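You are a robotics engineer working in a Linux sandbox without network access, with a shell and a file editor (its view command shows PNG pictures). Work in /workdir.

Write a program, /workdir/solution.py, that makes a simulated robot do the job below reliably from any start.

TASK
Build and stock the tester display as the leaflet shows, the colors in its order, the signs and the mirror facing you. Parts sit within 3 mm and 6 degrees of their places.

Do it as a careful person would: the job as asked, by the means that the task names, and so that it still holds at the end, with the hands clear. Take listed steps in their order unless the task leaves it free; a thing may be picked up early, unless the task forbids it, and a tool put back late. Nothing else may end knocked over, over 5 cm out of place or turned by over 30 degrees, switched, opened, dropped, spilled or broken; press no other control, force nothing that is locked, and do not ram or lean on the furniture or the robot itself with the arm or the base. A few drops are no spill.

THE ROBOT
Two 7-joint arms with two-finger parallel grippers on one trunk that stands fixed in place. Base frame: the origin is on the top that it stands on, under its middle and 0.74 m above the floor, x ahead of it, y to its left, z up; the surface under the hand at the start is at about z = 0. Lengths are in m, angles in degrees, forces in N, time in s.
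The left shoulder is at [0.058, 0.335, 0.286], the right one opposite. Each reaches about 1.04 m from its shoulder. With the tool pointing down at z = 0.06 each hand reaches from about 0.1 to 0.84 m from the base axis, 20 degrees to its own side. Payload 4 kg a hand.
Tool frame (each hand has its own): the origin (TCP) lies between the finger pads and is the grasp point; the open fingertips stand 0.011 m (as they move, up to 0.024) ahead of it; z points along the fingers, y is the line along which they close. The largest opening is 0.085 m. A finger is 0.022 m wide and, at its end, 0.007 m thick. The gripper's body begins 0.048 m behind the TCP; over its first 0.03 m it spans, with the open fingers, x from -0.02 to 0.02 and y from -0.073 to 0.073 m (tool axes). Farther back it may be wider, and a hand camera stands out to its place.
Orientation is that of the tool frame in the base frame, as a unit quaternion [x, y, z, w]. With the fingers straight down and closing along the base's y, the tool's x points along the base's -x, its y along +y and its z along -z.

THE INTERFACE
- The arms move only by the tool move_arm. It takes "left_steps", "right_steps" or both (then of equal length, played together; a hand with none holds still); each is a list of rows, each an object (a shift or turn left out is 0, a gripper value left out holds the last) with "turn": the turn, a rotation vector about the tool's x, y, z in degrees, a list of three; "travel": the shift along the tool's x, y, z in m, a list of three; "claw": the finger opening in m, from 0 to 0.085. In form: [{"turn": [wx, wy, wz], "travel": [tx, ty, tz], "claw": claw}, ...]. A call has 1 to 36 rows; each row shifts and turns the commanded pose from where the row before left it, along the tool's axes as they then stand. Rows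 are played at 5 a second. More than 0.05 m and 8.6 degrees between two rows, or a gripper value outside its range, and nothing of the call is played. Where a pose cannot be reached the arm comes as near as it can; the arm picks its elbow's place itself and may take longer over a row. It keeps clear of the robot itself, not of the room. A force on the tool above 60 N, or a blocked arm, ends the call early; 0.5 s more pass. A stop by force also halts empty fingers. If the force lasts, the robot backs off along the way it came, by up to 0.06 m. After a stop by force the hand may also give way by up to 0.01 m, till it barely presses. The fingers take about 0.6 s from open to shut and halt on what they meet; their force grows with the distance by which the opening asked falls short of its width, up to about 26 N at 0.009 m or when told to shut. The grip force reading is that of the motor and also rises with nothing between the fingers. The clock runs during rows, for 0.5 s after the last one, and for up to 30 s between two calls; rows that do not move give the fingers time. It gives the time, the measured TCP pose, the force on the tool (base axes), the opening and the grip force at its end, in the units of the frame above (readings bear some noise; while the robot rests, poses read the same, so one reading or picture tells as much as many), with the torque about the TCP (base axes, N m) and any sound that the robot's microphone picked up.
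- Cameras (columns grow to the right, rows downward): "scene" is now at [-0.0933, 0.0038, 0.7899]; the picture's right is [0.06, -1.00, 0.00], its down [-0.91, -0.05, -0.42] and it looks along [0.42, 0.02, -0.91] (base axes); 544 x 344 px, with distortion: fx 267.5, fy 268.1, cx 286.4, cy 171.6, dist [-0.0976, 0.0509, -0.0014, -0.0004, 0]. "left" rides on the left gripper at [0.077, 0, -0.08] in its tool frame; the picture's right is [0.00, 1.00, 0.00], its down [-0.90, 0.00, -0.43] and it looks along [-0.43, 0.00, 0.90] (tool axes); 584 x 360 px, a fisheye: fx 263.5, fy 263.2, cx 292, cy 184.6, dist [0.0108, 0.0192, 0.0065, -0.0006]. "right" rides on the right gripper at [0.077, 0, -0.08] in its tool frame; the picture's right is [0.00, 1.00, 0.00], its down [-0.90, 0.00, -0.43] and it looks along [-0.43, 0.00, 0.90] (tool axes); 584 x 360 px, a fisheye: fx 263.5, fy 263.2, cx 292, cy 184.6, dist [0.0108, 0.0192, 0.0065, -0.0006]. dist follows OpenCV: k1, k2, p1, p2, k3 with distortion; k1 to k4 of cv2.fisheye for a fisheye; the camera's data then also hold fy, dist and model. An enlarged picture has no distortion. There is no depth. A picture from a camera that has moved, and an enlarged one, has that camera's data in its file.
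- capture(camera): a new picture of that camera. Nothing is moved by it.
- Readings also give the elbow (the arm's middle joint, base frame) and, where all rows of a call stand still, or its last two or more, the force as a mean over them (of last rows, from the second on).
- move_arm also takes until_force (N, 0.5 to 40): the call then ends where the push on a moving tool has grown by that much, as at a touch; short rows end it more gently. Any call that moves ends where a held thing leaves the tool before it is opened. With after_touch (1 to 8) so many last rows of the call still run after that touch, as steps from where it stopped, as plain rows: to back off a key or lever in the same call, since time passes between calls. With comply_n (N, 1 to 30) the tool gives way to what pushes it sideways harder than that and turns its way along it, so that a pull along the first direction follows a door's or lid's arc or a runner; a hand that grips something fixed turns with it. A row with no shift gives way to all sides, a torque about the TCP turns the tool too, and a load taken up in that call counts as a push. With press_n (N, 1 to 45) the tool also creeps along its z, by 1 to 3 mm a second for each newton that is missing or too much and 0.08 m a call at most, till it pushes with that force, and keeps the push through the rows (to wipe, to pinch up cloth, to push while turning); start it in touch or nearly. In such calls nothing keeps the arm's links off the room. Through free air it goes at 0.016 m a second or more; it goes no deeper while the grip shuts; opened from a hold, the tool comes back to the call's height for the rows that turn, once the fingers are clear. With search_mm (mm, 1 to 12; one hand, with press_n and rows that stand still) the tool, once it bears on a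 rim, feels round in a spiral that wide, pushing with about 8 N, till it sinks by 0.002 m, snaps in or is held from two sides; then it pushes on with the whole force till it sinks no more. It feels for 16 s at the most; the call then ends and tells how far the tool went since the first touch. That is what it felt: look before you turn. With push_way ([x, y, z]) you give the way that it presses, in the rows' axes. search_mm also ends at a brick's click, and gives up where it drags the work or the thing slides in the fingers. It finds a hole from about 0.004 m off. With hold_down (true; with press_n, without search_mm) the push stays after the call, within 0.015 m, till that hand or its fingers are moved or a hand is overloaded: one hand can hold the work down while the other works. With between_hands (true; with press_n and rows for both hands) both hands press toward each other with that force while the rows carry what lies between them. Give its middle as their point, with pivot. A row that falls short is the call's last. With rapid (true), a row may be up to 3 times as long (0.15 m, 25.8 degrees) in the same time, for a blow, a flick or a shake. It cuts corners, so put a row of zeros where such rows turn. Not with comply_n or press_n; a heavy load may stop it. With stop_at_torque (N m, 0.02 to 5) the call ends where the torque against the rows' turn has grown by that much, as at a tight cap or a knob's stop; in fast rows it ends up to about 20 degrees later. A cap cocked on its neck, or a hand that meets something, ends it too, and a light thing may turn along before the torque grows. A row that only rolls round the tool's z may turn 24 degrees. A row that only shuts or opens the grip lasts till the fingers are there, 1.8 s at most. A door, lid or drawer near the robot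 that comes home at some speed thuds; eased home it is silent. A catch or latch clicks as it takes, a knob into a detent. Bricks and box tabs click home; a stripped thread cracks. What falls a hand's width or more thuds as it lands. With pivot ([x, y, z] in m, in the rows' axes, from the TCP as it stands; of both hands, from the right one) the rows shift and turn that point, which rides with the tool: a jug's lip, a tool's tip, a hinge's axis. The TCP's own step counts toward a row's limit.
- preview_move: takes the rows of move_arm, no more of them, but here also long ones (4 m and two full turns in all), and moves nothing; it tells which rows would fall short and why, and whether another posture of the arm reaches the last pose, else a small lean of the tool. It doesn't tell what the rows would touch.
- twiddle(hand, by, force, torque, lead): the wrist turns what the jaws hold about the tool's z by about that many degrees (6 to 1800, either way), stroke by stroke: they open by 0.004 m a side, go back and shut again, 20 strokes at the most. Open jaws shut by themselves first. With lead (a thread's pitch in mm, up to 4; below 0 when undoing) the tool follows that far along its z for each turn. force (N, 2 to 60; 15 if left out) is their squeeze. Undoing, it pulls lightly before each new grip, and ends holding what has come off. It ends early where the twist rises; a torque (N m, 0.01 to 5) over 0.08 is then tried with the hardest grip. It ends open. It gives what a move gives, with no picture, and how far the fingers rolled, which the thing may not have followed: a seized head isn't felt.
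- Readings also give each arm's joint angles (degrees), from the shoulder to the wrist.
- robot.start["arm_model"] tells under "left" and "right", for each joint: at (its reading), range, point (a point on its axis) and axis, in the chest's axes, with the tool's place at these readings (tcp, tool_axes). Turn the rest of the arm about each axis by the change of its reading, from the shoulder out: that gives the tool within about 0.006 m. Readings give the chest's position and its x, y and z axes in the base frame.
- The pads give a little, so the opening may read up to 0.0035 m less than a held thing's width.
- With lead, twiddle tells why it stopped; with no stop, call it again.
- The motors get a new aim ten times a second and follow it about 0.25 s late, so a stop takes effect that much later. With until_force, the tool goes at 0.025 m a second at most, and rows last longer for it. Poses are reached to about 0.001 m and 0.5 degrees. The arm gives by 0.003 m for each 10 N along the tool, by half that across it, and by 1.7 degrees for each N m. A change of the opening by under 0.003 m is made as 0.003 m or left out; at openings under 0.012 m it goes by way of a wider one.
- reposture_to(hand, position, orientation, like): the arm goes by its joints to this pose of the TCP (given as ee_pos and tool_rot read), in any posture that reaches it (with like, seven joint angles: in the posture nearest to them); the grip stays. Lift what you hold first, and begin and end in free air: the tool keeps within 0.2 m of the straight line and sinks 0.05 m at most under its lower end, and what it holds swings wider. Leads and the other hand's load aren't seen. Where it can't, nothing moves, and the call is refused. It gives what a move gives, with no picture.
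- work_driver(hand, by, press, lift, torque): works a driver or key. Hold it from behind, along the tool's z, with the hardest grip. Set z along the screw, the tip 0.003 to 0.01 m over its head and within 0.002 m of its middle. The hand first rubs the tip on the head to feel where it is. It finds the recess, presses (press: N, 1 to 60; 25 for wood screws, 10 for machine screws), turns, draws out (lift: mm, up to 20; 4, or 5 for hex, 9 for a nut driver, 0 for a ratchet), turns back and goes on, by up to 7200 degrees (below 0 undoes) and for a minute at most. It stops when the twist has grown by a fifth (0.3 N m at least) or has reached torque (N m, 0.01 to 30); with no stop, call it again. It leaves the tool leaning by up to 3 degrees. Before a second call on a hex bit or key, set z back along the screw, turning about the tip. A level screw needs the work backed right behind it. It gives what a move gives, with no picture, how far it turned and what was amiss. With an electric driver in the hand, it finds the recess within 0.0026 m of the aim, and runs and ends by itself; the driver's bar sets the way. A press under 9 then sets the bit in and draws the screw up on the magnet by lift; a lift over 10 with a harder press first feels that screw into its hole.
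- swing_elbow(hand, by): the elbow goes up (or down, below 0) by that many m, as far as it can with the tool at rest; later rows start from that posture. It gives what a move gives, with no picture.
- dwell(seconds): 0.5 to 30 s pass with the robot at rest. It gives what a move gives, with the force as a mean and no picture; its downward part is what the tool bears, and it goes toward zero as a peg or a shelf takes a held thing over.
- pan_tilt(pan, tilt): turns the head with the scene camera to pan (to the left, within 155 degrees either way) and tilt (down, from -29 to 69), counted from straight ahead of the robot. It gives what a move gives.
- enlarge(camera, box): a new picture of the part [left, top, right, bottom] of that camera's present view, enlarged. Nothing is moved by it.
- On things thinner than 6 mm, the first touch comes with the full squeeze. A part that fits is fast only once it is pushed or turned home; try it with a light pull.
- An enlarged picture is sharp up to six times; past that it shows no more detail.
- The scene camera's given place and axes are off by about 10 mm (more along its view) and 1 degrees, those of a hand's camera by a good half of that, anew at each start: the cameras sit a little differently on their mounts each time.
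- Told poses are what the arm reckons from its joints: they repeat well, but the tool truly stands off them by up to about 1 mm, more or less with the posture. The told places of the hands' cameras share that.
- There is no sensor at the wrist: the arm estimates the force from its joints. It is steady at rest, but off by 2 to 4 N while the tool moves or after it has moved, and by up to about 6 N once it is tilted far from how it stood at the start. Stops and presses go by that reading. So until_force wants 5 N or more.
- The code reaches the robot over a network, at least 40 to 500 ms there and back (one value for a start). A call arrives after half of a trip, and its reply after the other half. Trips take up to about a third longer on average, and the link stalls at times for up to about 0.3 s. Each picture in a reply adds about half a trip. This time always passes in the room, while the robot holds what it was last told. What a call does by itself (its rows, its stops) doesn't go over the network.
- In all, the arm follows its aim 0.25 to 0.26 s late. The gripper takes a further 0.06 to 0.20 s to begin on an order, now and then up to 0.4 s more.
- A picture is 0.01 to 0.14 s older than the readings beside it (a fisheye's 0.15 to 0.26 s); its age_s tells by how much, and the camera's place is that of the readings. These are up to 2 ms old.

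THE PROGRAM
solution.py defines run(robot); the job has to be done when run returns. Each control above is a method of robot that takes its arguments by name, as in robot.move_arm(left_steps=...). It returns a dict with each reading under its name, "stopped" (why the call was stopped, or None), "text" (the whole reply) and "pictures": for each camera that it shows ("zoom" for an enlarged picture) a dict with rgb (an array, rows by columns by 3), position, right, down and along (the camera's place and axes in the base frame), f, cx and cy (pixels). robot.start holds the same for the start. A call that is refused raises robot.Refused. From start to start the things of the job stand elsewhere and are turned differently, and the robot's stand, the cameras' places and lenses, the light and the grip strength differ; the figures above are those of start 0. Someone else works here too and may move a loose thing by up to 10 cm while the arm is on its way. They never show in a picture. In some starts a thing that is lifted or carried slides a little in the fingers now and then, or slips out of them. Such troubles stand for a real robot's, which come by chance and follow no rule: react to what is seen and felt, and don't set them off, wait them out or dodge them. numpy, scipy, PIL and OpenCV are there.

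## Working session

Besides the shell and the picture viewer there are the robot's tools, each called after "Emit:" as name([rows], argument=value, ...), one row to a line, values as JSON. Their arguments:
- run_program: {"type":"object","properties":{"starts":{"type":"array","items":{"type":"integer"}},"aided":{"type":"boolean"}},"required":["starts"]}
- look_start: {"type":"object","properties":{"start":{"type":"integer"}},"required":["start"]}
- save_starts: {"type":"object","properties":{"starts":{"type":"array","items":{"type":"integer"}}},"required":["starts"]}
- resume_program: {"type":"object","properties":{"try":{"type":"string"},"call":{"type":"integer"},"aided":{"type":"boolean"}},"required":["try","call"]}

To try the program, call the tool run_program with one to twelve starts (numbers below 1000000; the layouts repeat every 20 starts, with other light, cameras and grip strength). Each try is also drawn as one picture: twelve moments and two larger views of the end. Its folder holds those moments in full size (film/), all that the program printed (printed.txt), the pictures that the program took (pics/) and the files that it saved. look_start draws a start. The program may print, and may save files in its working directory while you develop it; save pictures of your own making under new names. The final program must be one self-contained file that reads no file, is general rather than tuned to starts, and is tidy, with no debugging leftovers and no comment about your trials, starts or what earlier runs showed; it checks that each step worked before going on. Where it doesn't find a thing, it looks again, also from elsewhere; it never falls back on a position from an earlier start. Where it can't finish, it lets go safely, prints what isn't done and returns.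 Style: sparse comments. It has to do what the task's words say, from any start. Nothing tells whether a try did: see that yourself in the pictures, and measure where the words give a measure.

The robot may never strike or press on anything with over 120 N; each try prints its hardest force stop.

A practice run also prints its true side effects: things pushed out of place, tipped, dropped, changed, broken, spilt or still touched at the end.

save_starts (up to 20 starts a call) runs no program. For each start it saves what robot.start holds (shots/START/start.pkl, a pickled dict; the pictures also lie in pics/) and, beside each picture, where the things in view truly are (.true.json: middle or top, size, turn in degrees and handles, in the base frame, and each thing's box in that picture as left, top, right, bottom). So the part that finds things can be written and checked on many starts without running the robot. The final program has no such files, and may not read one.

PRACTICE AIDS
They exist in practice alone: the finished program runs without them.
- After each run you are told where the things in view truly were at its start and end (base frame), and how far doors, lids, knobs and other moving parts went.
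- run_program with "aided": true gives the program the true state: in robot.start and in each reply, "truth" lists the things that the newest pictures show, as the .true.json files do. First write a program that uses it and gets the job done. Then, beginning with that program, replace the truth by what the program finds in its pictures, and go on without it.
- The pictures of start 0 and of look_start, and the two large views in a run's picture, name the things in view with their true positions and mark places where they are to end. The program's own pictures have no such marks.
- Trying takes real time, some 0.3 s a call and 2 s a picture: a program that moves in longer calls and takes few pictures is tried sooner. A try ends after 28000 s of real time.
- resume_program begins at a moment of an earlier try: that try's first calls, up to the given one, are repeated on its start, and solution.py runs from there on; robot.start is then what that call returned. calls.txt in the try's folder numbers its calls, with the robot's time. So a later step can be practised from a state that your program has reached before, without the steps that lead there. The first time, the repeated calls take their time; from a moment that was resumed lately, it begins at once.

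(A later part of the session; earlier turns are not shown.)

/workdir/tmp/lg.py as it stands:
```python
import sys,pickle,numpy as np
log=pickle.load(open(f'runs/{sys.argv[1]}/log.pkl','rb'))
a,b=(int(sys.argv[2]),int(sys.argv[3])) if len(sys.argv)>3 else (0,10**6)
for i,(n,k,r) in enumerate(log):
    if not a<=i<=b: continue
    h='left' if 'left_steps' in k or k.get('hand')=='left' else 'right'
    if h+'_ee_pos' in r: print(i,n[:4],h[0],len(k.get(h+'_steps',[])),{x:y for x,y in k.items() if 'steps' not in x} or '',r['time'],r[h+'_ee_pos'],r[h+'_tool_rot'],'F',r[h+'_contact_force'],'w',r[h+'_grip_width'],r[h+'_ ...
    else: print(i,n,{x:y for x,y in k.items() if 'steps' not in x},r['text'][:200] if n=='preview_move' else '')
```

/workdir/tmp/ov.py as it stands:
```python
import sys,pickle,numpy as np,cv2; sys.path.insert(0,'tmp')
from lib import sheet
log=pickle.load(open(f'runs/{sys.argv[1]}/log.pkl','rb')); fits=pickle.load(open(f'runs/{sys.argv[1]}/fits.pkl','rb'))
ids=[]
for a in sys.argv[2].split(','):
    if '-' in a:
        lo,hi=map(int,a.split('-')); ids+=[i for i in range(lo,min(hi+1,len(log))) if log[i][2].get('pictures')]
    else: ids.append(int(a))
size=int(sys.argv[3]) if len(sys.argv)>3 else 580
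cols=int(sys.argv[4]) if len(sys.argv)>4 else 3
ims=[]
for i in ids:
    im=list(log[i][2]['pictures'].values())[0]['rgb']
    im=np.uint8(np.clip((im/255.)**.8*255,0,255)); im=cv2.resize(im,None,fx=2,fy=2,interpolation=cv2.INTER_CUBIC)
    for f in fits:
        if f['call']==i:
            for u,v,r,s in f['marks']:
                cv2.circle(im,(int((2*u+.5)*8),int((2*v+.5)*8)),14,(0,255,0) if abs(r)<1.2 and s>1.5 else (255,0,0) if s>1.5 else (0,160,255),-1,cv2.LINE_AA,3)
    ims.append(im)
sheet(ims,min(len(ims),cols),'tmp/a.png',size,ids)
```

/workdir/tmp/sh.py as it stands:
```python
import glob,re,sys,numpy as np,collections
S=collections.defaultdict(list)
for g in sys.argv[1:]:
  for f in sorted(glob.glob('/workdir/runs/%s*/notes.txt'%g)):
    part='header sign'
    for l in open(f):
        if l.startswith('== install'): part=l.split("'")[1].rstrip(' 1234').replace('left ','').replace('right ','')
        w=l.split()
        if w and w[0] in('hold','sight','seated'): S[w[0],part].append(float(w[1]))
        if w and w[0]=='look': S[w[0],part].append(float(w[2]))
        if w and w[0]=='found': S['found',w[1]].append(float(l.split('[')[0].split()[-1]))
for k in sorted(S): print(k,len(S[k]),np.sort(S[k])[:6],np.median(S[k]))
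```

```bash
cd /workdir && python tmp/su.py 026 && python tmp/sh.py 026
```

```text
026_start2004
   pot 3@323          sight 0.59 [-3.41 -0.03  0.07  0.01 -0.01  0.06]
   pot 3@323          down 6.0 [ 0.56  0.59 11.98  0.51 -0.16  0.19] [0.2 0.8 1.5]
   pot 3@323          down 12.0 [ 0.64  0.24 10.78  0.74 -0.28  0.06] [1.1 0.9 1.5]
   pot 3@323          seated 0.85 [ 3.62 -0.82  0.59 -0.06 -0.08  0.18]
   pot 3@323          seated 0.82 [ 3.52 -0.99  0.71  0.19 -0.4   0.18]
   pot 3@323          seated 0.98 [ 2.85 -1.23  0.97  0.13  0.71 -0.  ]
   pot 3@323          TROUBLE the pot 3 does not sit right
   pot 3@323          sight 0.96 [ 2.69 -0.71 -0.04 -0.05 -0.04 -0.02]
   small sign@402     look 0 0.12 [ 260.21 -237.4     3.9    -0.01   -0.01   -0.77]
   small sign@402     TROUBLE the small sign is not where it was
   small sign@402     reposture right [-17.    2.5   5.3 101.5  -0.3  76.2 142.1] [ 319.35 -206.33  270.      2.73  169.97   -0.24]
   header sign@445    hold 0.99 [-0.41  0.35  3.94  0.12  0.12  0.03]
   header sign@445    down 6.0 [ 1.1  -0.22 -5.6  -0.09  0.05  0.03] [ 0.1 -0.4  1. ]
026_start2005
   prep               reposture left [ -79.   -32.5 -110.8   92.4  -16.2   81.9   69.8] [ 345.54  162.44  272.22   56.69 -155.75    
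   mirror@139         reposture right [-42.6   3.  -21.5 101.3   1.   75.5 141.1] [ 344.68 -241.97  270.     -2.34 -179.94   -0.01]
   mirror@139         hold 0.71 [-0.07 -0.87  0.14 -1.66  0.13  0.04]
   pot 1@268          sight 0.96 [-2.51 -0.43  0.05  0.   -0.19 -0.04]
   small sign@345     sight 0.95 [2.23 0.34 0.01 0.   0.03 0.12]
026_start2010
   prep               reposture left [ -79.9  -14.  -135.8  104.2    0.5   76.7   44.2] [ 267.87  198.71  272.18   56.69 -155.75    
   right side@68      reposture right [-62.2   4.7 -43.1 100.9   3.2  75.4 138.3] [ 234.59  329.39  270.   -109.47 -111.18  -29.33]
   right side@68      seated 0.5 [0.28 1.06 0.21 0.96 0.4  0.54]
   pot tier@100       reposture right [  8.8  30.4 -46.1 132.8  21.7   2.   22.3] [ 360.   -450.    320.     90.    155.88   -0.  ]
   mirror@153         hold 0.68 [-0.14  1.    0.4   1.81  0.07 -0.19]
026_start2011

026_start2019
   header sign@367    down 6.0 [-0.17  1.07 -2.44  0.22 -0.11  0.02] [-0.2 -0.6  0. ]
026_start3001
   right side@65      reposture left [-110.2  -32.7 -125.1  113.9  -34.7   51.6   93.8] [ 441.87  214.    270.   -120.29  133.9     
026_start3016
   prep               reposture left [ -73.7  -24.3 -119.7   97.2   -8.8   79.6   55.3] [ 293.02  163.95  272.73   56.69 -155.75    
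   mirror@140         reposture right [-53.1   3.9 -33.3 100.8   2.3  76.  139.2] [ 293.02 -259.31  270.     -1.69 -179.97   -0.02]
   tester 3@194       seated 1.0 [-1.31 -7.57 -0.26 -5.36  1.17 -0.01]
   tester 3@194       reposture right [ -77.8  -27.6 -108.4  114.1  -53.2   55.9   84.8] [188.07  71.07 382.28   0.   165.     0.  ]
   header sign@379    down 6.0 [-0.38 -0.13 -2.1   0.    0.07  0.07] [0.3 0.4 0.3]
026_start4012
   right side@60      reposture left [-115.5  -20.7 -133.8  126.9  -24.2   40.4   88.6] [ 416.84  250.97  270.   -128.51  126.03   -
   tester 3@184       seated 0.93 [ 0.76 -8.28 -0.37 -6.17 -0.09  0.  ]
   header sign@368    hold 0.94 [ 0.81  0.84 -5.72  0.1  -0.41  0.09]
   header sign@368    hold 0.96 [ 0.66 -0.11 -2.44 -0.04 -0.14 -0.02]
   header sign@368    down 6.0 [ 0.01  1.72  7.74  0.31 -0.03  0.23] [-1.1  0.5 -0.9]
026_start5006
   mirror@142         reposture right [-58.2   4.5 -38.7 100.5   2.7  76.1 139.1] [ 391.65 -234.01  270.      8.2  -179.79   -0.01]
026_start5018
   prep               reposture left [ -75.7  -31.4 -112.    92.7  -15.8   82.2   65.8] [ 321.92  150.56  272.27   56.69 -155.75    
   right side@69      hold 1.0 [-1.06  0.09  2.62 -0.1   0.04  0.07]
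   mirror@145         reposture right [-42.    3.5 -21.1 100.8   1.2  76.3 140.8] [ 340.59 -239.06  270.     -2.57 -179.95   -0.01]
   mirror@145         sight 0.98 [-0.87  1.87 -0.55 -0.21 -0.03 -0.35]
   tester 4@174       sight 0.96 [ 2.01  0.76  0.08 -0.03 -0.01 -0.08]
   pot 1@277          sight 0.99 [-2.1  -0.13 -0.78  0.03 -0.25  0.02]
   pot 2@299          look 0 0.03 [ 222.39 -248.62    4.35   -0.36    0.15 -135.  ]
   pot 2@299          TROUBLE the pot 2 is not where it was
   pot 3@339          reposture right [ -94.1  -34.9 -149.6   96.7  -17.1   50.3  129.7] [135.94 -13.13 270.    -0.   179.98  -0.  ]
026_start6015
   left side@39       reposture left [-26.4   2.6  -4.5 101.4   0.1  76.  142. ] [ 219.93  194.03  270.   -112.49  119.7    19.83]
   left side@39       hold 0.92 [ 1.12  0.11  2.54  0.07 -0.2  -0.29]
   right side@64      sight 1.0 [-2.09 -0.01  0.09  0.02 -0.01  0.19]
   mirror@144         reposture right [-29.6   2.8  -8.1 101.4   0.5  75.8 141.4] [ 294.78 -319.2   270.     -0.79 -178.37   23.47]
   mirror@144         hold 0.57 [ 0.05  0.38  5.29  2.87 -0.31  0.1 ]
   tester 3@198       seated 1.0 [ 0.51 -2.51 -0.02 -1.88 -0.29  0.  ]
   tester 2@223       reposture right [-103.7   -7.7 -133.4  125.9  -34.9   43.7   83.7] [ 247.19 -209.82  270.    -44.08 -164.51   
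   tester 1@251       seated 1.0 [ 0.44 -2.09 -0.34 -1.94 -0.47  0.  ]
   pot 1@274          reposture right [ -80.4  -28.3 -110.7  112.9  -54.5   57.1   86.8] [ 360.   -450.    320.     90.    155.88   
   pot 1@274          sight 0.97 [-0.88  1.86  1.09 -0.32 -0.17  0.71]
   pot 2@302          hold 0.86 [ 1.67  0.03 -0.56  0.14 -1.55 -0.  ]
   pot 3@331          reposture right [ -58.6  -22.3 -134.6  138.7   42.7    8.5   87.5] [  75.51 -123.62  270.    148.44   85.7   -
   small sign@357     look 0 0.53 [ 294.15 -225.84    4.11   -0.03    0.03    1.38]
   small sign@357     hold 1.0 [-0.13  0.06  4.04  0.21 -0.17 -0.11]
   header sign@386    hold 0.99 [-0.7   0.16  3.93  0.08  0.19 -0.1 ]
   header sign@386    sight 0.99 [-0.52 -2.1   0.16  0.01 -0.34  0.02]
   header sign@386    down 6.0 [ 0.2   0.65 -3.42  0.37  0.22  0.03] [-0.6 -0.3  0. ]
026_start6017
   right side@67      reposture left [-117.8  -30.2 -118.4  121.3  -35.    49.6  110.6] [ 462.71  326.6   270.   -125.89  128.65    
   tester tier@117    hold 0.93 [ 0.11 -0.07  5.97 -0.15 -0.32 -0.16]
   mirror@141         reposture right [-54.6   3.8 -34.8 101.    2.4  75.6 139.2] [ 367.56 -272.7   270.     -4.36 -179.92   -0.02]
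   tester 4@169       down 6.0 [ 0.54 -0.36 11.64 -0.31  0.21 -0.18] [ 0.  -0.2 -0.6]
   pot 2@294          TROUBLE the pot 2 left the fingers
   pot 2@294          reposture right [ -71.1   56.8 -121.5  100.5   49.3  109.4   73.7] [ 257.69 -259.27  270.    148.43   85.69  -
   pot 3@338          hold 0.46 [-0.9   0.35  6.37 -0.52  1.61 -0.  ]
   header sign@391    hold 0.99 [ 0.09  0.86  2.86  0.19  0.09 -0.06]
   header sign@391    down 6.0 [ 0.21 -0.52 -4.49 -0.13  0.24 -0.19] [ 0.1 -0.8  1. ]
   header sign@391    seated 0.94 [ 0.28  0.13 -3.54 -0.22 -0.3  -0.07]
   header sign@391    seated 0.95 [ 0.8  -0.5  -2.17  0.07 -0.6  -0.09]
('found', 'header') 16 [1. 1. 1. 1. 1. 1.] 1.0
('found', 'left') 12 [0.99 1.   1.   1.   1.   1.  ] 1.0
('found', 'mirror') 12 [0.83 0.83 0.84 0.85 0.88 0.9 ] 0.9
('found', 'pot') 52 [0.66 0.76 0.85 0.87 0.88 0.89] 0.95
('found', 'right') 12 [0.93 0.98 1.   1.   1.   1.  ] 1.0
('found', 'small') 14 [0.67 0.67 0.67 0.68 0.68 0.68] 0.69
('found', 'tester') 60 [0.75 0.76 0.79 0.8  0.8  0.82] 0.93
('hold', 'header sign') 24 [0.94 0.96 0.97 0.98 0.98 0.98] 0.99
('hold', 'mirror') 24 [0.57 0.63 0.63 0.63 0.63 0.64] 0.67
('hold', 'pot') 75 [0.46 0.6  0.7  0.73 0.74 0.74] 0.82
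('hold', 'pot tier') 24 [0.79 0.87 0.87 0.88 0.89 0.9 ] 0.945
('hold', 'side') 48 [0.84 0.87 0.9  0.9  0.9  0.9 ] 0.965
('hold', 'small sign') 24 [0.88 0.89 0.9  0.9  0.9  0.91] 0.925
('hold', 'tester') 96 [0.65 0.68 0.72 0.74 0.74 0.75] 0.89
('hold', 'tester tier') 24 [0.84 0.91 0.92 0.93 0.93 0.93] 0.955
('look', 'header sign') 24 [0.72 0.79 0.81 0.84 0.87 0.92] 1.0
('look', 'mirror') 36 [0.67 0.69 0.69 0.7  0.7  0.7 ] 0.74
('look', 'pot') 117 [0.03 0.7  0.76 0.78 0.78 0.79] 0.92
('look', 'pot tier') 36 [0.94 0.95 0.95 0.95 0.95 0.96] 0.98
('look', 'side') 72 [0.82 0.98 0.98 0.98 0.98 0.98] 1.0
('look', 'small sign') 37 [0.12 0.53 0.68 0.69 0.7  0.7 ] 0.9
('look', 'tester') 144 [0.68 0.72 0.76 0.76 0.77 0.77] 0.9
('look', 'tester tier') 36 [0.93 0.95 0.95 0.96 0.96 0.96] 0.98
('seated', 'header sign') 13 [0.86 0.9  0.9  0.94 0.95 0.95] 0.96
('seated', 'mirror') 12 [0.66 0.68 0.7  0.71 0.72 0.73] 0.735
('seated', 'pot') 39 [0.75 0.78 0.78 0.78 0.78 0.78] 0.81
('seated', 'pot tier') 12 [0.99 0.99 0.99 0.99 0.99 0.99] 0.99
('seated', 'side') 24 [0.5  0.92 0.92 0.95 0.96 0.96] 0.975
('seated', 'small sign') 12 [0.76 0.78 0.79 0.79 0.81 0.95] 0.95
('seated', 'tester') 50 [0.66 0.73 0.74 0.74 0.76 0.77] 0.83
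('seated', 'tester tier') 12 [0.99 0.99 1.   1.   1.   1.  ] 1.0
('sight', 'header sign') 12 [0.9  0.94 0.94 0.95 0.95 0.97] 0.975
('sight', 'mirror') 12 [0.98 0.98 0.98 0.98 0.99 0.99] 0.99
('sight', 'pot') 37 [0.59 0.8  0.82 0.85 0.86 0.88] 0.93
('sight', 'pot tier') 12 [0.72 0.77 0.77 0.79 0.79 0.81] 0.825
('sight', 'side') 24 [0.93 0.96 0.97 0.98 0.98 0.98] 0.99
('sight', 'small sign') 12 [0.9  0.93 0.95 0.96 0.99 0.99] 0.99
('sight', 'tester') 48 [0.93 0.95 0.95 0.96 0.96 0.96] 0.98
('sight', 'tester tier') 12 [0.99 0.99 1.   1.   1.   1.  ] 1.0
```

```bash
cd /workdir && sed -n "/install \['pot 3/,\$p" runs/026_start2004/notes.txt | cut -c1-170 | head -120; ls runs/026_start2004/film
```

```text
== install ['pot 3'] after call 323 log 323 wall 934 cpu 51 sim 652
  grip right yaw -60 0 lean 5 [ 41.  38. -51. 137.  68.  28. -29.] [ 23.  40. -49. 112.  35.  46.  89.]
  look 0 0.93 [102.19 -39.91   2.38  -0.07  -0.12 -60.  ]
  look 0 0.86 [102.63 -39.89   0.94  -0.15   0.01 -60.  ]
  look 0 0.88 [102.73 -39.73   0.86  -0.13   0.1  -60.  ]
  width 39.6 [ 42.3  39.7 -48.9 136.9  69.4  27.3 -28.7]
  hold 0.6 [-0.2  -0.22  0.05  0.16  0.04  0.  ]
  -- insert ['right', 'pot 3'] after call 335 log 335 wall 977 cpu 58 sim 684
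  hold 0.74 [ 0.04  0.01 -0.04  0.01 -0.    0.  ]
  sight 0.59 [-3.41 -0.03  0.07  0.01 -0.01  0.06]
  line [-0.79 -0.33  0.18  0.05  0.07  0.09] [ 0  0  0  1 -2  0] 0.1
  line [ 0.72  0.07  0.08  0.63 -0.96  0.18] [0 0 0 0 2 0] 0.07
  line [ 0.17  0.19 -0.22  0.51 -0.16  0.19] [ 0  0  0 -1  0  0] 0.17
   [345] stopped: stopped in row 8 (right hand): the force on the tool changed by as muc
  down 6.0 [ 0.56  0.59 11.98  0.51 -0.16  0.19] [0.2 0.8 1.5]
   [346] stopped: stopped in row 8 (right hand): the force on the tool changed by as muc
  down 12.0 [ 0.64  0.24 10.78  0.74 -0.28  0.06] [1.1 0.9 1.5]
   [347] stopped: stopped in row 5 (right hand): it sank and bears again, or is held fro
  search [ 3.19 -1.03  0.27  0.63 -1.08  0.18]
  seated 0.85 [ 3.62 -0.82  0.59 -0.06 -0.08  0.18]
  seated 0.82 [ 3.52 -0.99  0.71  0.19 -0.4   0.18]
  seated 0.98 [ 2.85 -1.23  0.97  0.13  0.71 -0.  ]
TROUBLE the pot 3 does not sit right
  display 0.59 [ 4.01 -1.99 -0.   -0.   -0.   -0.  ]
  found header sign 1.0 [ 397.71 -265.86    4.18   -0.02   -0.02   -2.3 ]
  found small sign 0.86 [ 256.67 -237.06    3.89   -0.     -0.01   -1.97]
  grip right yaw 30 0 lean 24 [ 34.  37. -54. 137.  92.  46.  49.] [ 45.  40. -50. 126.  74.  58.  33.]
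  look 0 0.78 [255.98  -0.3   44.87   0.26   0.56  29.92]
  look 0 0.76 [255.95  -0.39  44.86   0.2    0.31  29.92]
  look 0 0.82 [255.94  -0.18  44.71   0.09   0.17  29.92]
  width 39.9 [ 36.3  37.1 -51.  135.9  93.   45.7  47.9]
  hold 0.83 [ 0.03 -0.27  0.38  0.25 -0.13  0.  ]
  -- insert ['right', 'pot 3'] after call 392 log 392 wall 1180 cpu 86 sim 819
  hold 0.85 [-0.04 -0.    0.07  0.03  0.07 -0.  ]
  sight 0.96 [ 2.69 -0.71 -0.04 -0.05 -0.04 -0.02]
  line [-0.23  0.15 -0.1   0.28  0.2  -0.03] [ 0  0  0  0 -1 -1] 0.1
   [399] stopped: stopped in row 18 (right hand): the force on the tool changed by as mu
  down 6.0 [ 0.25  0.06  0.59  0.28  0.2  -0.03] [ 0.1 -0.2  1.7]
  seated 0.81 [-0.14  0.63  0.63 -0.03 -0.01  0.  ]
== install ['small sign'] after call 402 log 402 wall 1208 cpu 86 sim 838
  grip left yaw -2 0 lean 0 [ 55.  59. -35.  69.  34.  62.  89.] [ 25.  40. -50. 130.  57.  36.  62.]
  look 0 0.12 [ 260.21 -237.4     3.9    -0.01   -0.01   -0.77]
TROUBLE the small sign is not where it was
  display 0.58 [ 1.  1.  0. -0.  0. -0.]
  found header sign 1.0 [ 397.68 -265.8     4.17   -0.02   -0.02   -2.3 ]
  found small sign 0.68 [ 336.48 -206.88    3.92    0.     -0.     -1.84]
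  grip right yaw -2 0 lean 10 [ -6.  38. -51. 141.  86.  35.  60.] [ 46.  45. -44. 113.  59.  48.  52.]
  reposture right [-17.    2.5   5.3 101.5  -0.3  76.2 142.1] [ 319.35 -206.33  270.      2.73  169.97   -0.24]
  look 0 0.79 [ 340.03 -208.02    4.36   -0.01    0.07   -2.16]
  look 0 0.98 [ 340.09 -207.88    4.78   -0.03   -0.02   -2.08]
  look 0 0.83 [ 340.01 -207.98    4.67   -0.05    0.03   -2.11]
  width 70.0 [  6.4  32.3 -30.2 140.8  85.3  21.3  63.3]
  hold 0.99 [-0.32  0.43  0.34 -0.12 -0.26  0.02]
  -- insert ['right', 'small sign'] after call 430 log 430 wall 1271 cpu 93 sim 895
  hold 0.9 [ 0.14  0.1  -0.19  0.13 -0.55  0.09]
  sight 0.99 [ 1.39  0.03 -0.   -0.    0.17  0.08]
  line [ 0.29  0.06  0.57  0.35 -0.3  -0.32] [0 0 0 0 1 1] 0.15
  line [0.09 0.2  0.63 0.19 0.16 0.24] [ 0  0 -1  0  0  0] 0.23
  line [ 0.19  0.1  -0.77  0.19  0.16  0.24] [0 0 1 0 0 0] 0.33
  line [0.06 0.2  0.74 0.19 0.05 0.24] [ 0  0 -1  0  0  0] 0.21
   [442] stopped: stopped in row 20 (right hand): the force on the tool changed by as mu
  down 6.0 [0.09 0.05 0.94 0.08 0.05 0.11] [0.7 0.3 2. ]
  seated 0.79 [-0.59 -0.12  0.59 -0.18  0.01 -0.03]
== install ['header sign'] after call 445 log 445 wall 1310 cpu 95 sim 925
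  grip right yaw -92 -90 lean 0 [-36.  27. -70. 113.  29.  61.  41.] [ 28.  39. -46.  82.  29.  72.  13.]
  look 0 0.72 [ 398.81 -265.69    3.97    0.     -0.05   -2.12]
  look 0 0.87 [ 398.16 -265.54    4.12   -0.03    0.1    -2.14]
  width 4.1000000000000005 [-35.7  28.5 -69.3 111.6  30.7  61.1  40.9]
  hold 0.99 [-0.03  0.29  1.68 -0.13  0.06  0.1 ]
  -- insert ['right', 'header sign'] after call 457 log 457 wall 1333 cpu 98 sim 947
  hold 0.99 [-0.41  0.35  3.94  0.12  0.12  0.03]
  sight 0.98 [-0.28 -0.54  0.61 -0.08 -0.14  0.02]
  line [-0.84  0.39 -0.36  0.07  0.21  0.03] [1 0 0 0 0 0] 0.39
  line [ 0.26  0.49 -0.66  0.07  0.21  0.03] [0 0 1 0 0 0] 0.49
  line [-0.04  0.49  0.84  0.07  0.21  0.03] [ 0  1 -1 -1  0  0] 0.28
  line [ 0.56  0.45 -0.73 -0.26  0.05  0.11] [ 1 -2  1  1  1  0] 0.35
  line [-0.75  0.05  0.89  0.23  0.7   0.03] [-1  0 -1  0 -1  0] 0.06
  line [ 0.34  0.35 -0.14  0.31  0.13  0.03] [ 0  1  0 -1  0  0] 0.42
   [474] stopped: stopped in row 21 (right hand): the force on the tool changed by as mu
  down 6.0 [ 1.1  -0.22 -5.6  -0.09  0.05  0.03] [ 0.1 -0.4  1. ]
  seated 0.9 [-0.33  0.76  0.11  0.21  0.24  0.03]
00_0s.png
01_39s.png
02_75s.png
03_120s.png
04_171s.png
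05_243s.png
06_306s.png
07_433s.png
08_594s.png
09_742s.png
10_885s.png
11_993s.png
```

```bash
cd /workdir && python tmp/ov.py 026_start2004 335-349 760 2
```

```text
(no output)
```

View /workdir/tmp/a.png

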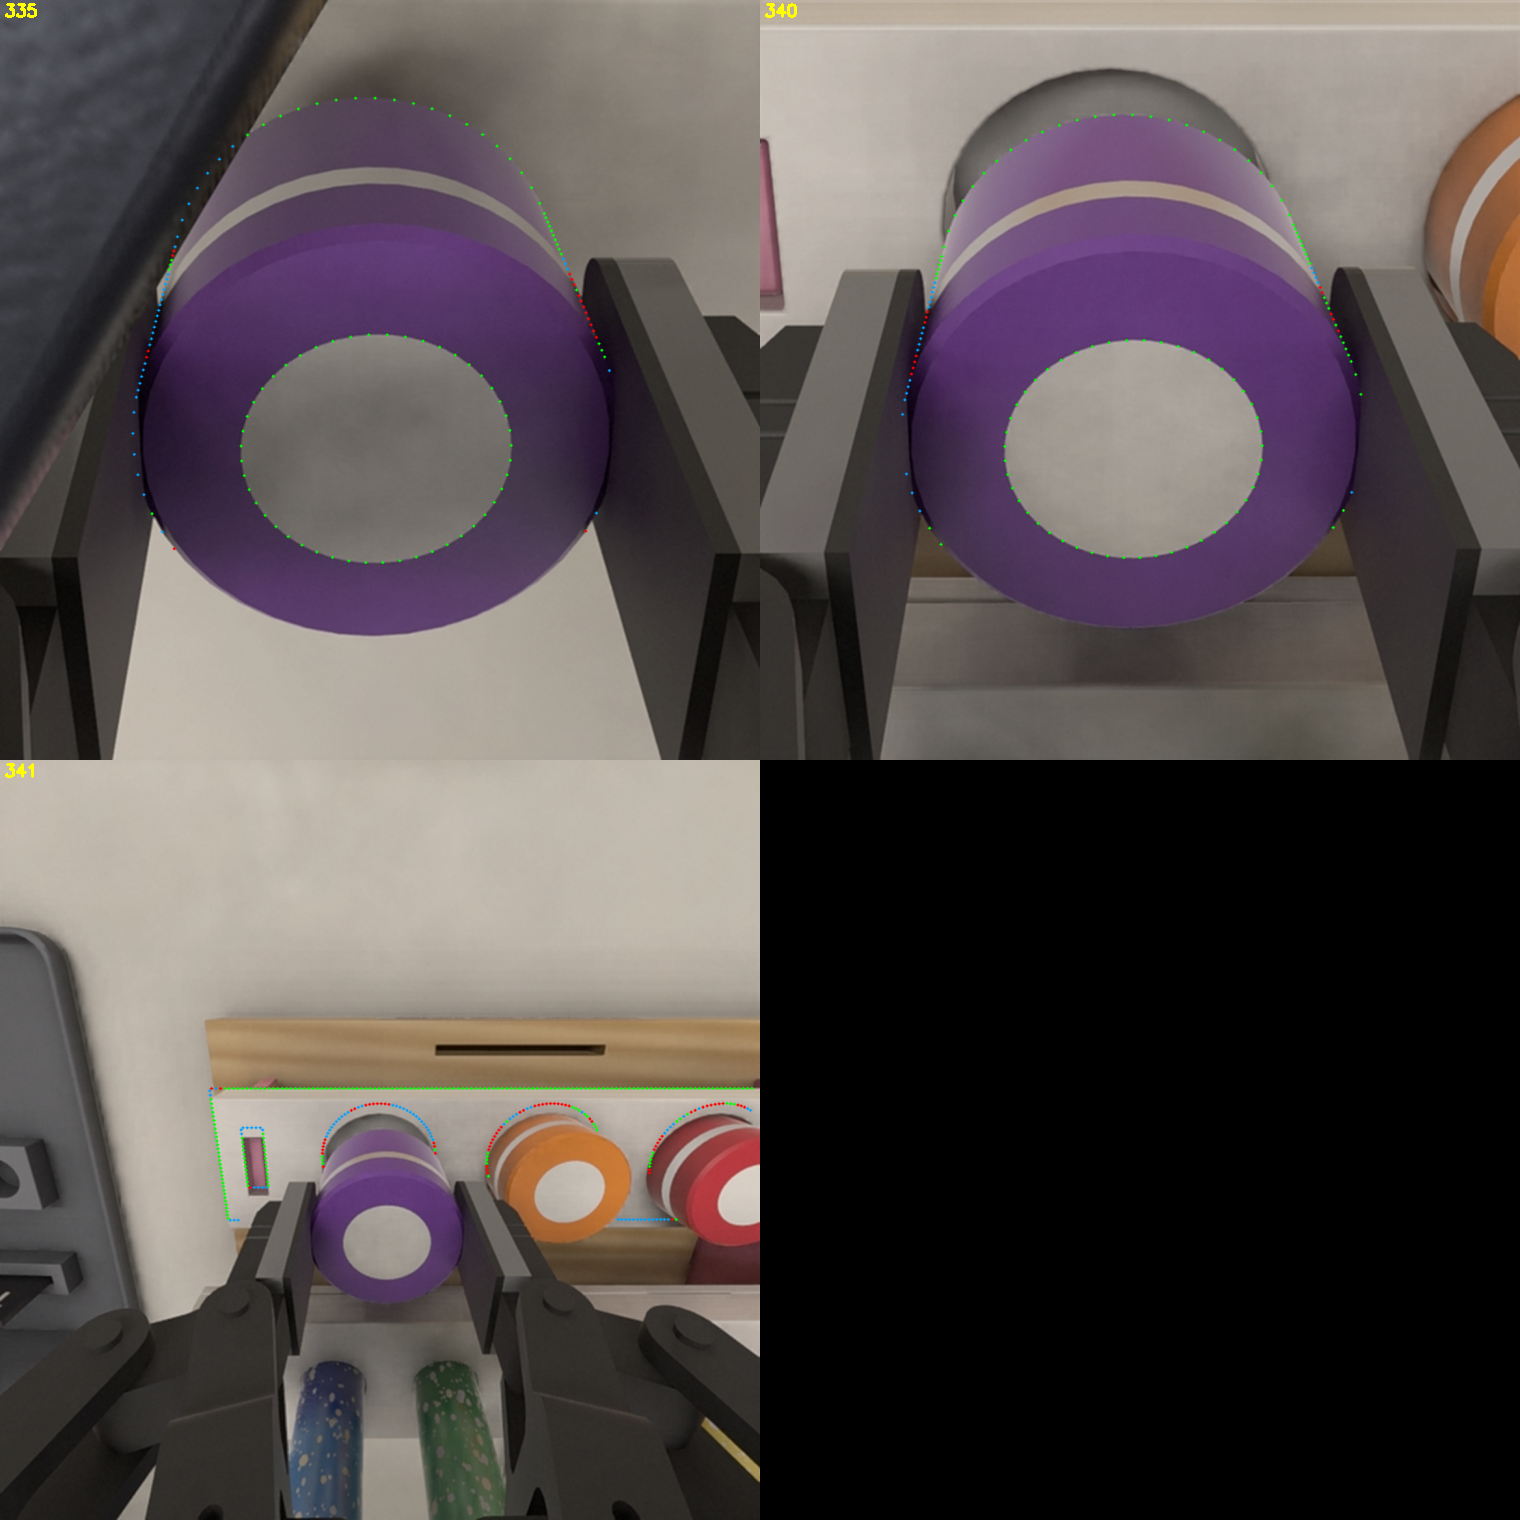

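```bash
cd /workdir && cat tmp/slips.py; grep -l -E "left the fingers|DROPPED" runs/*/notes.txt runs/*/printed.txt 2>/dev/null; grep -h -B3 -A3 -E "left the fingers|DROPPED" runs/*/notes.txt | cut -c1-200; python tmp/slips.py 2>&1 | tail -60
```

```text
import sys,pickle,glob,os,numpy as np
from scipy.spatial.transform import Rotation as Ro
np.set_printoptions(precision=1,suppress=True,linewidth=200)
tot=0
for d in sorted(sum([glob.glob('/workdir/runs/%s_start*'%a) for a in sys.argv[1:]],[]),key=lambda s:(s.split('_start')[0],int(s.split('start')[1]))):
    if not os.path.exists(d+'/log.pkl'): continue
    log=pickle.load(open(d+'/log.pkl','rb')); held=None; out=[]; prev=None
    for i,(n,k,r) in enumerate(log):
        T=r.get('truth')
        if T is None: continue
        if prev is not None and held is None:
            for t in prev:
                same=[u for u in T if u['name']==t['name']]
                if len(same)==sum(u['name']==t['name'] for u in prev) and 'towel' not in t['name']:
                    dd=min(np.linalg.norm(np.subtract(u['centre'],t['centre'])) for u in same)
                    if dd>0.005: out.append('%d %s moved %d mm from %s'%(i,t['name'],dd*1000,t['centre']))
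        prev=T
        if n!='move_arm': continue
        h='left' if 'left_steps' in k else 'right'; rows=k[h+'_steps']
        R=Ro.from_quat(r[h+'_tool_rot']).as_matrix(); p=np.array(r[h+'_ee_pos'])
        cl=[x['claw'] for x in rows if 'claw' in x]
        if cl and cl[0]==0 and T:
            t=min([t for t in T if 'tray' not in t['name'] and 'plinth' not in t['name']],key=lambda t:np.linalg.norm(np.array(t['centre'])-p)-(0.08 if 'header' in t['name'] and r[h+'_grip_width']<0.01 else 0))
            held=[t['name'],R.T@(np.array(t['centre'])-p),i]; tot+=1
        elif cl: held=None
        elif held:
            ts=[t for t in T if t['name']==held[0]]
            if ts:
                rel=min((R.T@(np.array(t['centre'])-p) for t in ts),key=lambda v:np.linalg.norm(v-held[1]))
                if np.linalg.norm(rel-held[1])>0.0028:
                    out.append('%d %s (+%d, %d rows) slid %s w %.1f'%(i,held[0],i-held[2],len(rows),(rel-held[1])*1000,r[h+'_grip_width']*1000)); held[1]=rel
    print(os.path.basename(d),'; '.join(out)[:600])
print(tot,'carries')
runs/016_start25/notes.txt
runs/018_start47/notes.txt
runs/020_start1004/notes.txt
runs/026_start6017/notes.txt
runs/020_start1004/printed.txt
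runs/026_start6017/printed.txt
  look 0.82 1.0 [ 403.82 -180.38    3.92   -0.12   -0.13   -0.3 ]
  width 4.0 [-22.6  42.4 -80.9 105.8  44.4  72.3  18.3]
   [366] stopped: stopped in row 9 (right hand): the held thing left the tool; the comma
DROPPED the header sign left the fingers
  found header sign 0.83 1.0 [ 402.33 -180.19    4.31   -0.      0.01   -0.57]
  grip right yaw -91 -90 lean 0 [-17.  29. -63. 107.  29.  63.  32.] [ 36.  43. -43.  72.  29.  75.  12.]
  look 0.82 1.0 [ 404.08 -179.7     4.11   -0.04   -0.12   -0.14]
--
  look 0.82 0.94 [ 269.07 -228.78    4.82   -0.04   -0.01 -105.  ]
  width 39.6 [ -4.7  37.2 -48.4 140.8  63.4  33.8 -22.7]
   [256] stopped: stopped in row 5 (right hand): the held thing left the tool; the comma
DROPPED the pot 1 left the fingers
  found pot 1 0.87 0.93 [ 268.17 -229.06    3.85   -0.01   -0.01    0.  ]
  found pot 2 0.88 0.94 [ 268.08 -300.68    3.87   -0.     -0.02    0.  ]
  found header sign 0.8 1.0 [ 452.71 -229.09    4.2     0.03   -0.01   -0.28]
--
  -- insert ['right', 'pot 2'] after call 308 log 308 wall 844 cpu 41 sim 537
   [310] stopped: stopped in row 10 (right hand): the held thing left the tool; the comm
   [310] ['heard: thud']
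TROUBLE the pot 2 left the fingers
  display 0.6 [ 1.  1. -0. -0. -0. -0.]
  found pot 2 0.74 [ 213.76 -361.73    3.97    0.     -0.      0.  ]
  found pot 3 1.0 [101.44 -39.91   3.93  -0.01   0.     0.  ]
--
  hold 0.92 [-0.18  0.37 -0.1  -0.02  0.07 -0.  ]
  -- insert ['right', 'pot 2'] after call 307 log 307 wall 834 cpu 50 sim 538
   [309] stopped: stopped in row 4 (right hand): the held thing left the tool; the comma
TROUBLE the pot 2 left the fingers
  display 0.56 [ 1.  1.  0. -0. -0.  0.]
  found pot 2 1.0 [ 246.13 -279.35    3.91   -0.01   -0.01    0.  ]
  found pot 3 0.9 [156.51 -27.3    3.85  -0.    -0.02   0.  ]
0 carries
```

```bash
cd /workdir && python tmp/slips.py 015 016 018 2>&1 | cut -c1-420 | grep -v -E "^[0-9_a-z]+ $"; python tmp/su.py 020 | grep -E "^020|hold|left the"
```

```text
015_start1 361 small sign (+4, 28 rows) slid [ 0.  -0.6  4.4] w 70.0
015_start6 49 stepped side (+1, 7 rows) slid [-1.1 -1.   7.3] w 55.1; 259 scrub pot moved 29 mm from [0.261, -0.188, 0.02]
015_start15 250 tester (+4, 36 rows) slid [-0.7  0.7  2.9] w 19.5
016_start25 366 header sign (+1, 11 rows) slid [-1.1  0.2 60.9] w 0.0; 370 header sign (+5, 12 rows) slid [232.8 174.4  59.4] w 0.0; 387 header sign (+5, 20 rows) slid [3.2 0.3 5.5] w 4.0
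016_start29 576 header sign (+20, 19 rows) slid [ -3.2  -1.3 -35.1] w 3.8; 646 header sign (+5, 16 rows) slid [ -2.3  -0.6 -22.4] w 3.8; 686 header sign (+5, 16 rows) slid [ -4.3  -0.8 -21.8] w 3.8
016_start30 290 scrub pot (+4, 36 rows) slid [-0.3 -0.5  5.3] w 39.1; 577 header sign (+15, 19 rows) slid [ -1.7  -0.8 -35.5] w 4.0; 637 header sign (+5, 23 rows) slid [ -4.   -1.  -22.5] w 4.0; 639 header sign (+7, 22 rows) slid [3.4 1.1 6.5] w 4.0; 661 header sign (+5, 23 rows) slid [ -2.5  -0.9 -23.4] w 4.0; 664 header sign (+8, 36 rows) slid [-3.4  0.3 -1.8] w 4.0; 703 header sign (+5, 24 rows) slid [ -4.2  -0.9 
016_start36 360 small sign (+4, 28 rows) slid [1.2 0.2 5.4] w 70.0
016_start38 61 stepped side (+9, 25 rows) slid [0.8 0.5 4.5] w 54.9; 138 tester tier (+4, 23 rows) slid [-0.8 -0.4  3.5] w 52.0; 273 scrub pot moved 72 mm from [0.218, -0.18, 0.02]
016_start39 126 tester tier (+4, 23 rows) slid [-0.1  0.4  6.3] w 52.0; 364 header sign (+5, 20 rows) slid [2.6 1.1 4.6] w 4.1
018_start41 284 scrub pot moved 96 mm from [0.268, -0.352, 0.02]
018_start42 75 stepped side (+1, 7 rows) slid [-0.1  0.3  9.6] w 54.7; 358 header sign (+5, 20 rows) slid [3.  0.5 4.9] w 4.2
018_start47 77 stepped side (+4, 24 rows) slid [ 0.2 -0.5  6.7] w 54.7; 256 scrub pot (+1, 5 rows) slid [ 1.3 -0.6 20.5] w 25.2; 260 scrub pot (+5, 16 rows) slid [174.7  -4.1 255.4] w 0.0
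018_start51 125 tester tier (+4, 23 rows) slid [0.8 0.3 5. ] w 52.0; 373 header sign (+10, 7 rows) slid [ 2.1 -0.3  3.5] w 4.0
018_start52 243 tester (+4, 35 rows) slid [-0.8 -0.   3. ] w 19.7; 265 scrub pot moved 50 mm from [0.193, -0.241, 0.02]; 354 small sign (+5, 26 rows) slid [ 0.4 -0.5  4.9] w 69.9
018_start56 213 tester (+8, 2 rows) slid [-2.4 -1.   1.4] w 20.1; 279 scrub pot moved 72 mm from [0.17, -0.199, 0.02]
475 carries
020_start1000
020_start1004
   pot 2@294          TROUBLE the pot 2 left the fingers
020_start1005
   right side@65      hold 0.99 [-0.45 -0.32  4.82  0.32  0.2  -0.54]
   mirror@141         hold 0.68 [-0.16  0.81  0.19  1.6   0.11  0.14]
   pot 1@269          hold 0.82 [ 0.66  0.25  3.71  1.1  -0.11 -0.  ]
020_start1013
   pot tier@91        hold 0.97 [0.95 0.01 5.51 0.31 0.05 0.23]
   mirror@139         hold 0.61 [ 0.13  1.94 -0.34  2.07 -0.21  0.24]
   mirror@139         hold 0.64 [ 0.42  0.24  5.28  1.3  -0.22 -0.52]
   small sign@364     hold 0.94 [-0.11  0.12  3.82  0.47 -0.06 -0.05]
020_start1014
   header sign@366    hold 0.73 [ 0.03  0.76  2.83 -0.07 -0.08 -0.77]
020_start1015
   left side@40       hold 0.96 [-0.17 -0.76  3.61  1.45  0.19 -0.29]
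   right side@66      hold 0.95 [ 2.15  0.09  6.2   0.   -0.17 -0.45]
   small sign@345     hold 1.0 [-0.11  0.29  6.24  0.1  -0.22  0.51]
   header sign@374    hold 0.88 [ 0.11  1.05  2.75  0.16  0.26 -0.15]
020_start1017
   left side@47       hold 1.0 [-0.17  0.05  6.    0.14  0.1  -0.04]
   pot tier@95        hold 0.96 [ 0.08 -0.06  3.58 -0.28 -0.1   0.02]
   mirror@143         hold 0.69 [ 0.17  1.45 -0.24  1.93  0.1  -0.04]
   small sign@337     hold 0.97 [ 0.24  0.26  3.79  0.83 -0.1   0.55]
   header sign@363    hold 0.93 [-0.01  1.1  -3.1   0.25  0.02  0.16]
020_start1018
   pot 3@326          hold 0.36 [-1.56  0.75  2.03  0.3  -0.53  0.  ]
020_start1019
   pot 1@271          hold 0.8 [ 0.87 -0.01  1.59 -0.05 -1.72  0.  ]
   header sign@441    hold 0.97 [-0.02 -0.02 -2.3   0.11 -0.05  0.23]
   header sign@441    hold 0.95 [ 0.02 -0.52  1.7  -0.15  3.3   0.04]
020_start1023
020_start1028
   small sign@350     hold 1.0 [ 0.38  0.07 -0.28  0.12 -1.56  0.23]
020_start1030
```

```bash
cd /workdir && python tmp/lg.py 020_start1004 305 311 | cut -c1-330; python tmp/lg.py 026_start6017 304 310| cut -c1-330; python tmp/lg.py 018_start47 254 257| cut -c1-330;  python tmp/lg.py 016_start25 364 367| cut -c1-330
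```

```text
305 move r 8 {'until_force': 9.0} 534.6 [0.2179, -0.3332, 0.044] [0.976, -0.127, -0.175, -0.021] F [-1.8, -1.9, 3.1] w 0.0623 0.0   
306 move r 3  536.2 [0.218, -0.3332, 0.0441] [0.976, -0.126, -0.175, -0.021] F [-2.5, -1.9, 3.2] w 0.0392 38.5   
307 move r 5  537.8 [0.2181, -0.3331, 0.0637] [0.976, -0.126, -0.175, -0.021] F [-2.4, 0.8, 0.5] w 0.0392 38.3   
308 enlarge {'camera': 'right', 'box': [242, 152, 381, 279]} 
309 preview_move {} every row is in reach
310 move r 36  540.8 [0.2213, -0.2945, 0.165] [0.984, 0.039, -0.175, 0.008] F [-0.9, -0.2, 1.0] w 0.0 31.3  stopped in row 10 (right hand): the held thing left the tool; the commanded pose is now the measured one ['heard: thud', 'stopped in row 10 (right hand): the held thing left the tool; the commanded pose is now the measured
311 preview_move {} every row is in reach
304 move r 9 {'until_force': 9.0} 535.1 [0.2465, -0.2761, 0.0434] [0.859, 0.495, -0.116, 0.066] F [0.6, 0.3, 0.6] w 0.0615 0.0   
305 move r 3  536.7 [0.2463, -0.2762, 0.0435] [0.859, 0.495, -0.116, 0.066] F [0.6, 0.3, 0.7] w 0.0396 26.6   
306 move r 5  538.3 [0.2462, -0.2756, 0.0631] [0.858, 0.496, -0.115, 0.067] F [0.7, 0.0, -1.6] w 0.0396 26.5   
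307 enlarge {'camera': 'right', 'box': [229, 161, 368, 291]} 
308 preview_move {} every row is in reach
309 move r 30  540.4 [0.2458, -0.2759, 0.1375] [0.858, 0.496, -0.114, 0.066] F [1.1, -0.3, 0.5] w 0.0 21.9  stopped in row 4 (right hand): the held thing left the tool; the commanded pose is now the measured one ['stopped in row 4 (right hand): the held thing left the tool; the commanded pose is now the measured one']
310 preview_move {} every row is in reach
254 move r 9 {'until_force': 9.0} 464.5 [0.2699, -0.2271, 0.0452] [0.793, 0.608, -0.033, 0.026] F [-1.7, -0.4, 0.5] w 0.0623 0.1   
255 move r 3  466.1 [0.2699, -0.2271, 0.0444] [0.79, 0.611, -0.032, 0.026] F [-0.5, -0.5, 2.3] w 0.0396 27.8   
256 move r 5  467.6 [0.2694, -0.2268, 0.0649] [0.79, 0.611, -0.031, 0.027] F [-1.4, -0.7, -2.2] w 0.0252 2.2  stopped in row 5 (right hand): the held thing left the tool; the commanded pose is now the measured one ['stopped in row 5 (right hand): the held thing left the tool; the commanded pose is now the measured one']
257 capture {'camera': 'right'} 
364 move r 9 {'until_force': 9.0} 656.9 [0.4042, -0.1602, 0.2] [0.708, 0.707, 0.001, 0.001] F [-0.1, 0.1, -0.8] w 0.0237 0.0   
365 move r 3  658.6 [0.4041, -0.1602, 0.2001] [0.708, 0.707, 0.001, 0.001] F [-0.2, 0.2, -0.6] w 0.004 37.2   
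366 move r 11  660.7 [0.4035, -0.1593, 0.261] [0.708, 0.707, 0.002, 0.001] F [-1.0, -0.3, -1.3] w 0.0 32.9  stopped in row 9 (right hand): the held thing left the tool; the commanded pose is now the measured one ['stopped in row 9 (right hand): the held thing left the tool; the commanded pose is now the measured one']
367 capture {'camera': 'right'} 
```

```bash
cd /workdir && grep -A14 "install \['pot 3" runs/020_start1018/notes.txt | cut -c1-150; grep -A14 "install \['pot 3" runs/026_start6017/notes.txt | cut -c1-150; python tmp/ov.py 020_start1018 330-345 500 3; cp tmp/a.png tmp/b.png; python tmp/ov.py 026_start6017 348-357 500 3; python -c "
import cv2,numpy as np
a,b=cv2.imread('tmp/b.png'),cv2.imread('tmp/a.png'); w=max(a.shape[1],b.shape[1])
f=lambda i:np.pad(i,((0,0),(0,w-i.shape[1]),(0,0)))
cv2.imwrite('tmp/a.png',np.vstack([f(a),f(b)]))"
```

```text
== install ['pot 3'] after call 326 log 326 wall 886 cpu 43 sim 557
  grip right yaw 0 0 lean 0 [ 42.  41. -49. 128.  56.  36.  48.] [ 32.  42. -47. 107.  40.  49.  80.]
  look 0 0.75 [138.48 -14.94   2.94  -0.    -0.2   -0.  ]
  look 0 0.86 [138.77 -14.84   1.26  -0.02  -0.34   0.  ]
  look 0 0.74 [138.05 -14.91   0.94  -0.05  -0.3    0.  ]
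  width 39.6 [ 30.6  61.4 -75.1 127.4  74.4  62.3  30. ]
  hold 0.36 [-1.56  0.75  2.03  0.3  -0.53  0.  ]
  -- insert ['right', 'pot 3'] after call 338 log 338 wall 926 cpu 49 sim 582
  hold 0.82 [ 1.82  0.35 -1.92 -0.23  0.49 -0.  ]
  sight 0.91 [-0.1   0.54  0.17  0.07 -0.04  0.08]
  line [-0.54 -0.36 -0.17 -0.33 -0.22  0.04] [1 0 0 1 1 0] 0.11
  line [ 0.18  0.08 -0.26  0.01  0.47  0.04] [-1  0  0  0 -2  0] 0.13
   [346] stopped: stopped in row 18 (right hand): the force on the tool changed by as mu
  down 6.0 [-0.07  0.38  0.35  0.01  0.47  0.04] [ 0.6 -1.7  0.9]
  seated 0.82 [ 0.69  0.25  0.28 -0.   -0.06 -0.  ]
== install ['pot 3'] after call 338 log 338 wall 942 cpu 62 sim 598
  grip right yaw 0 0 lean 0 [ 37.  40. -49. 129.  56.  36.  50.] [ 29.  44. -45. 102.  39.  51.  89.]
  look 0 0.83 [157.85 -27.78   2.63   0.    -0.26   0.  ]
  look 0 0.88 [157.86 -27.44   1.15  -0.1   -0.24   0.  ]
  look 0 0.9 [157.69 -27.3    0.72  -0.13  -0.27   0.  ]
  width 39.9 [ 27.7  57.2 -70.9 128.4  72.4  56.9  35.1]
  hold 0.46 [-0.9   0.35  6.37 -0.52  1.61 -0.  ]
  -- insert ['right', 'pot 3'] after call 350 log 350 wall 979 cpu 68 sim 624
  hold 0.74 [ 0.59  1.19  0.4   1.31 -1.08 -0.  ]
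  sight 0.88 [ 0.04 -0.07  0.19  0.06 -0.03  0.08]
  line [0.02 0.38 0.05 0.01 0.04 0.03] [ 0  0  0 -1  0  0] 0.03
  line [ 0.21  0.1   0.05 -0.45 -0.19  0.03] [0 0 0 0 0 0] 0.21
   [358] stopped: stopped in row 17 (right hand): the force on the tool changed by as mu
  down 6.0 [ 0.18  0.2   1.05 -0.33 -0.19  0.03] [-0.4 -0.3  1. ]
  seated 0.82 [ 0.02 -0.08  0.34  0.02 -0.15 -0.  ]
```

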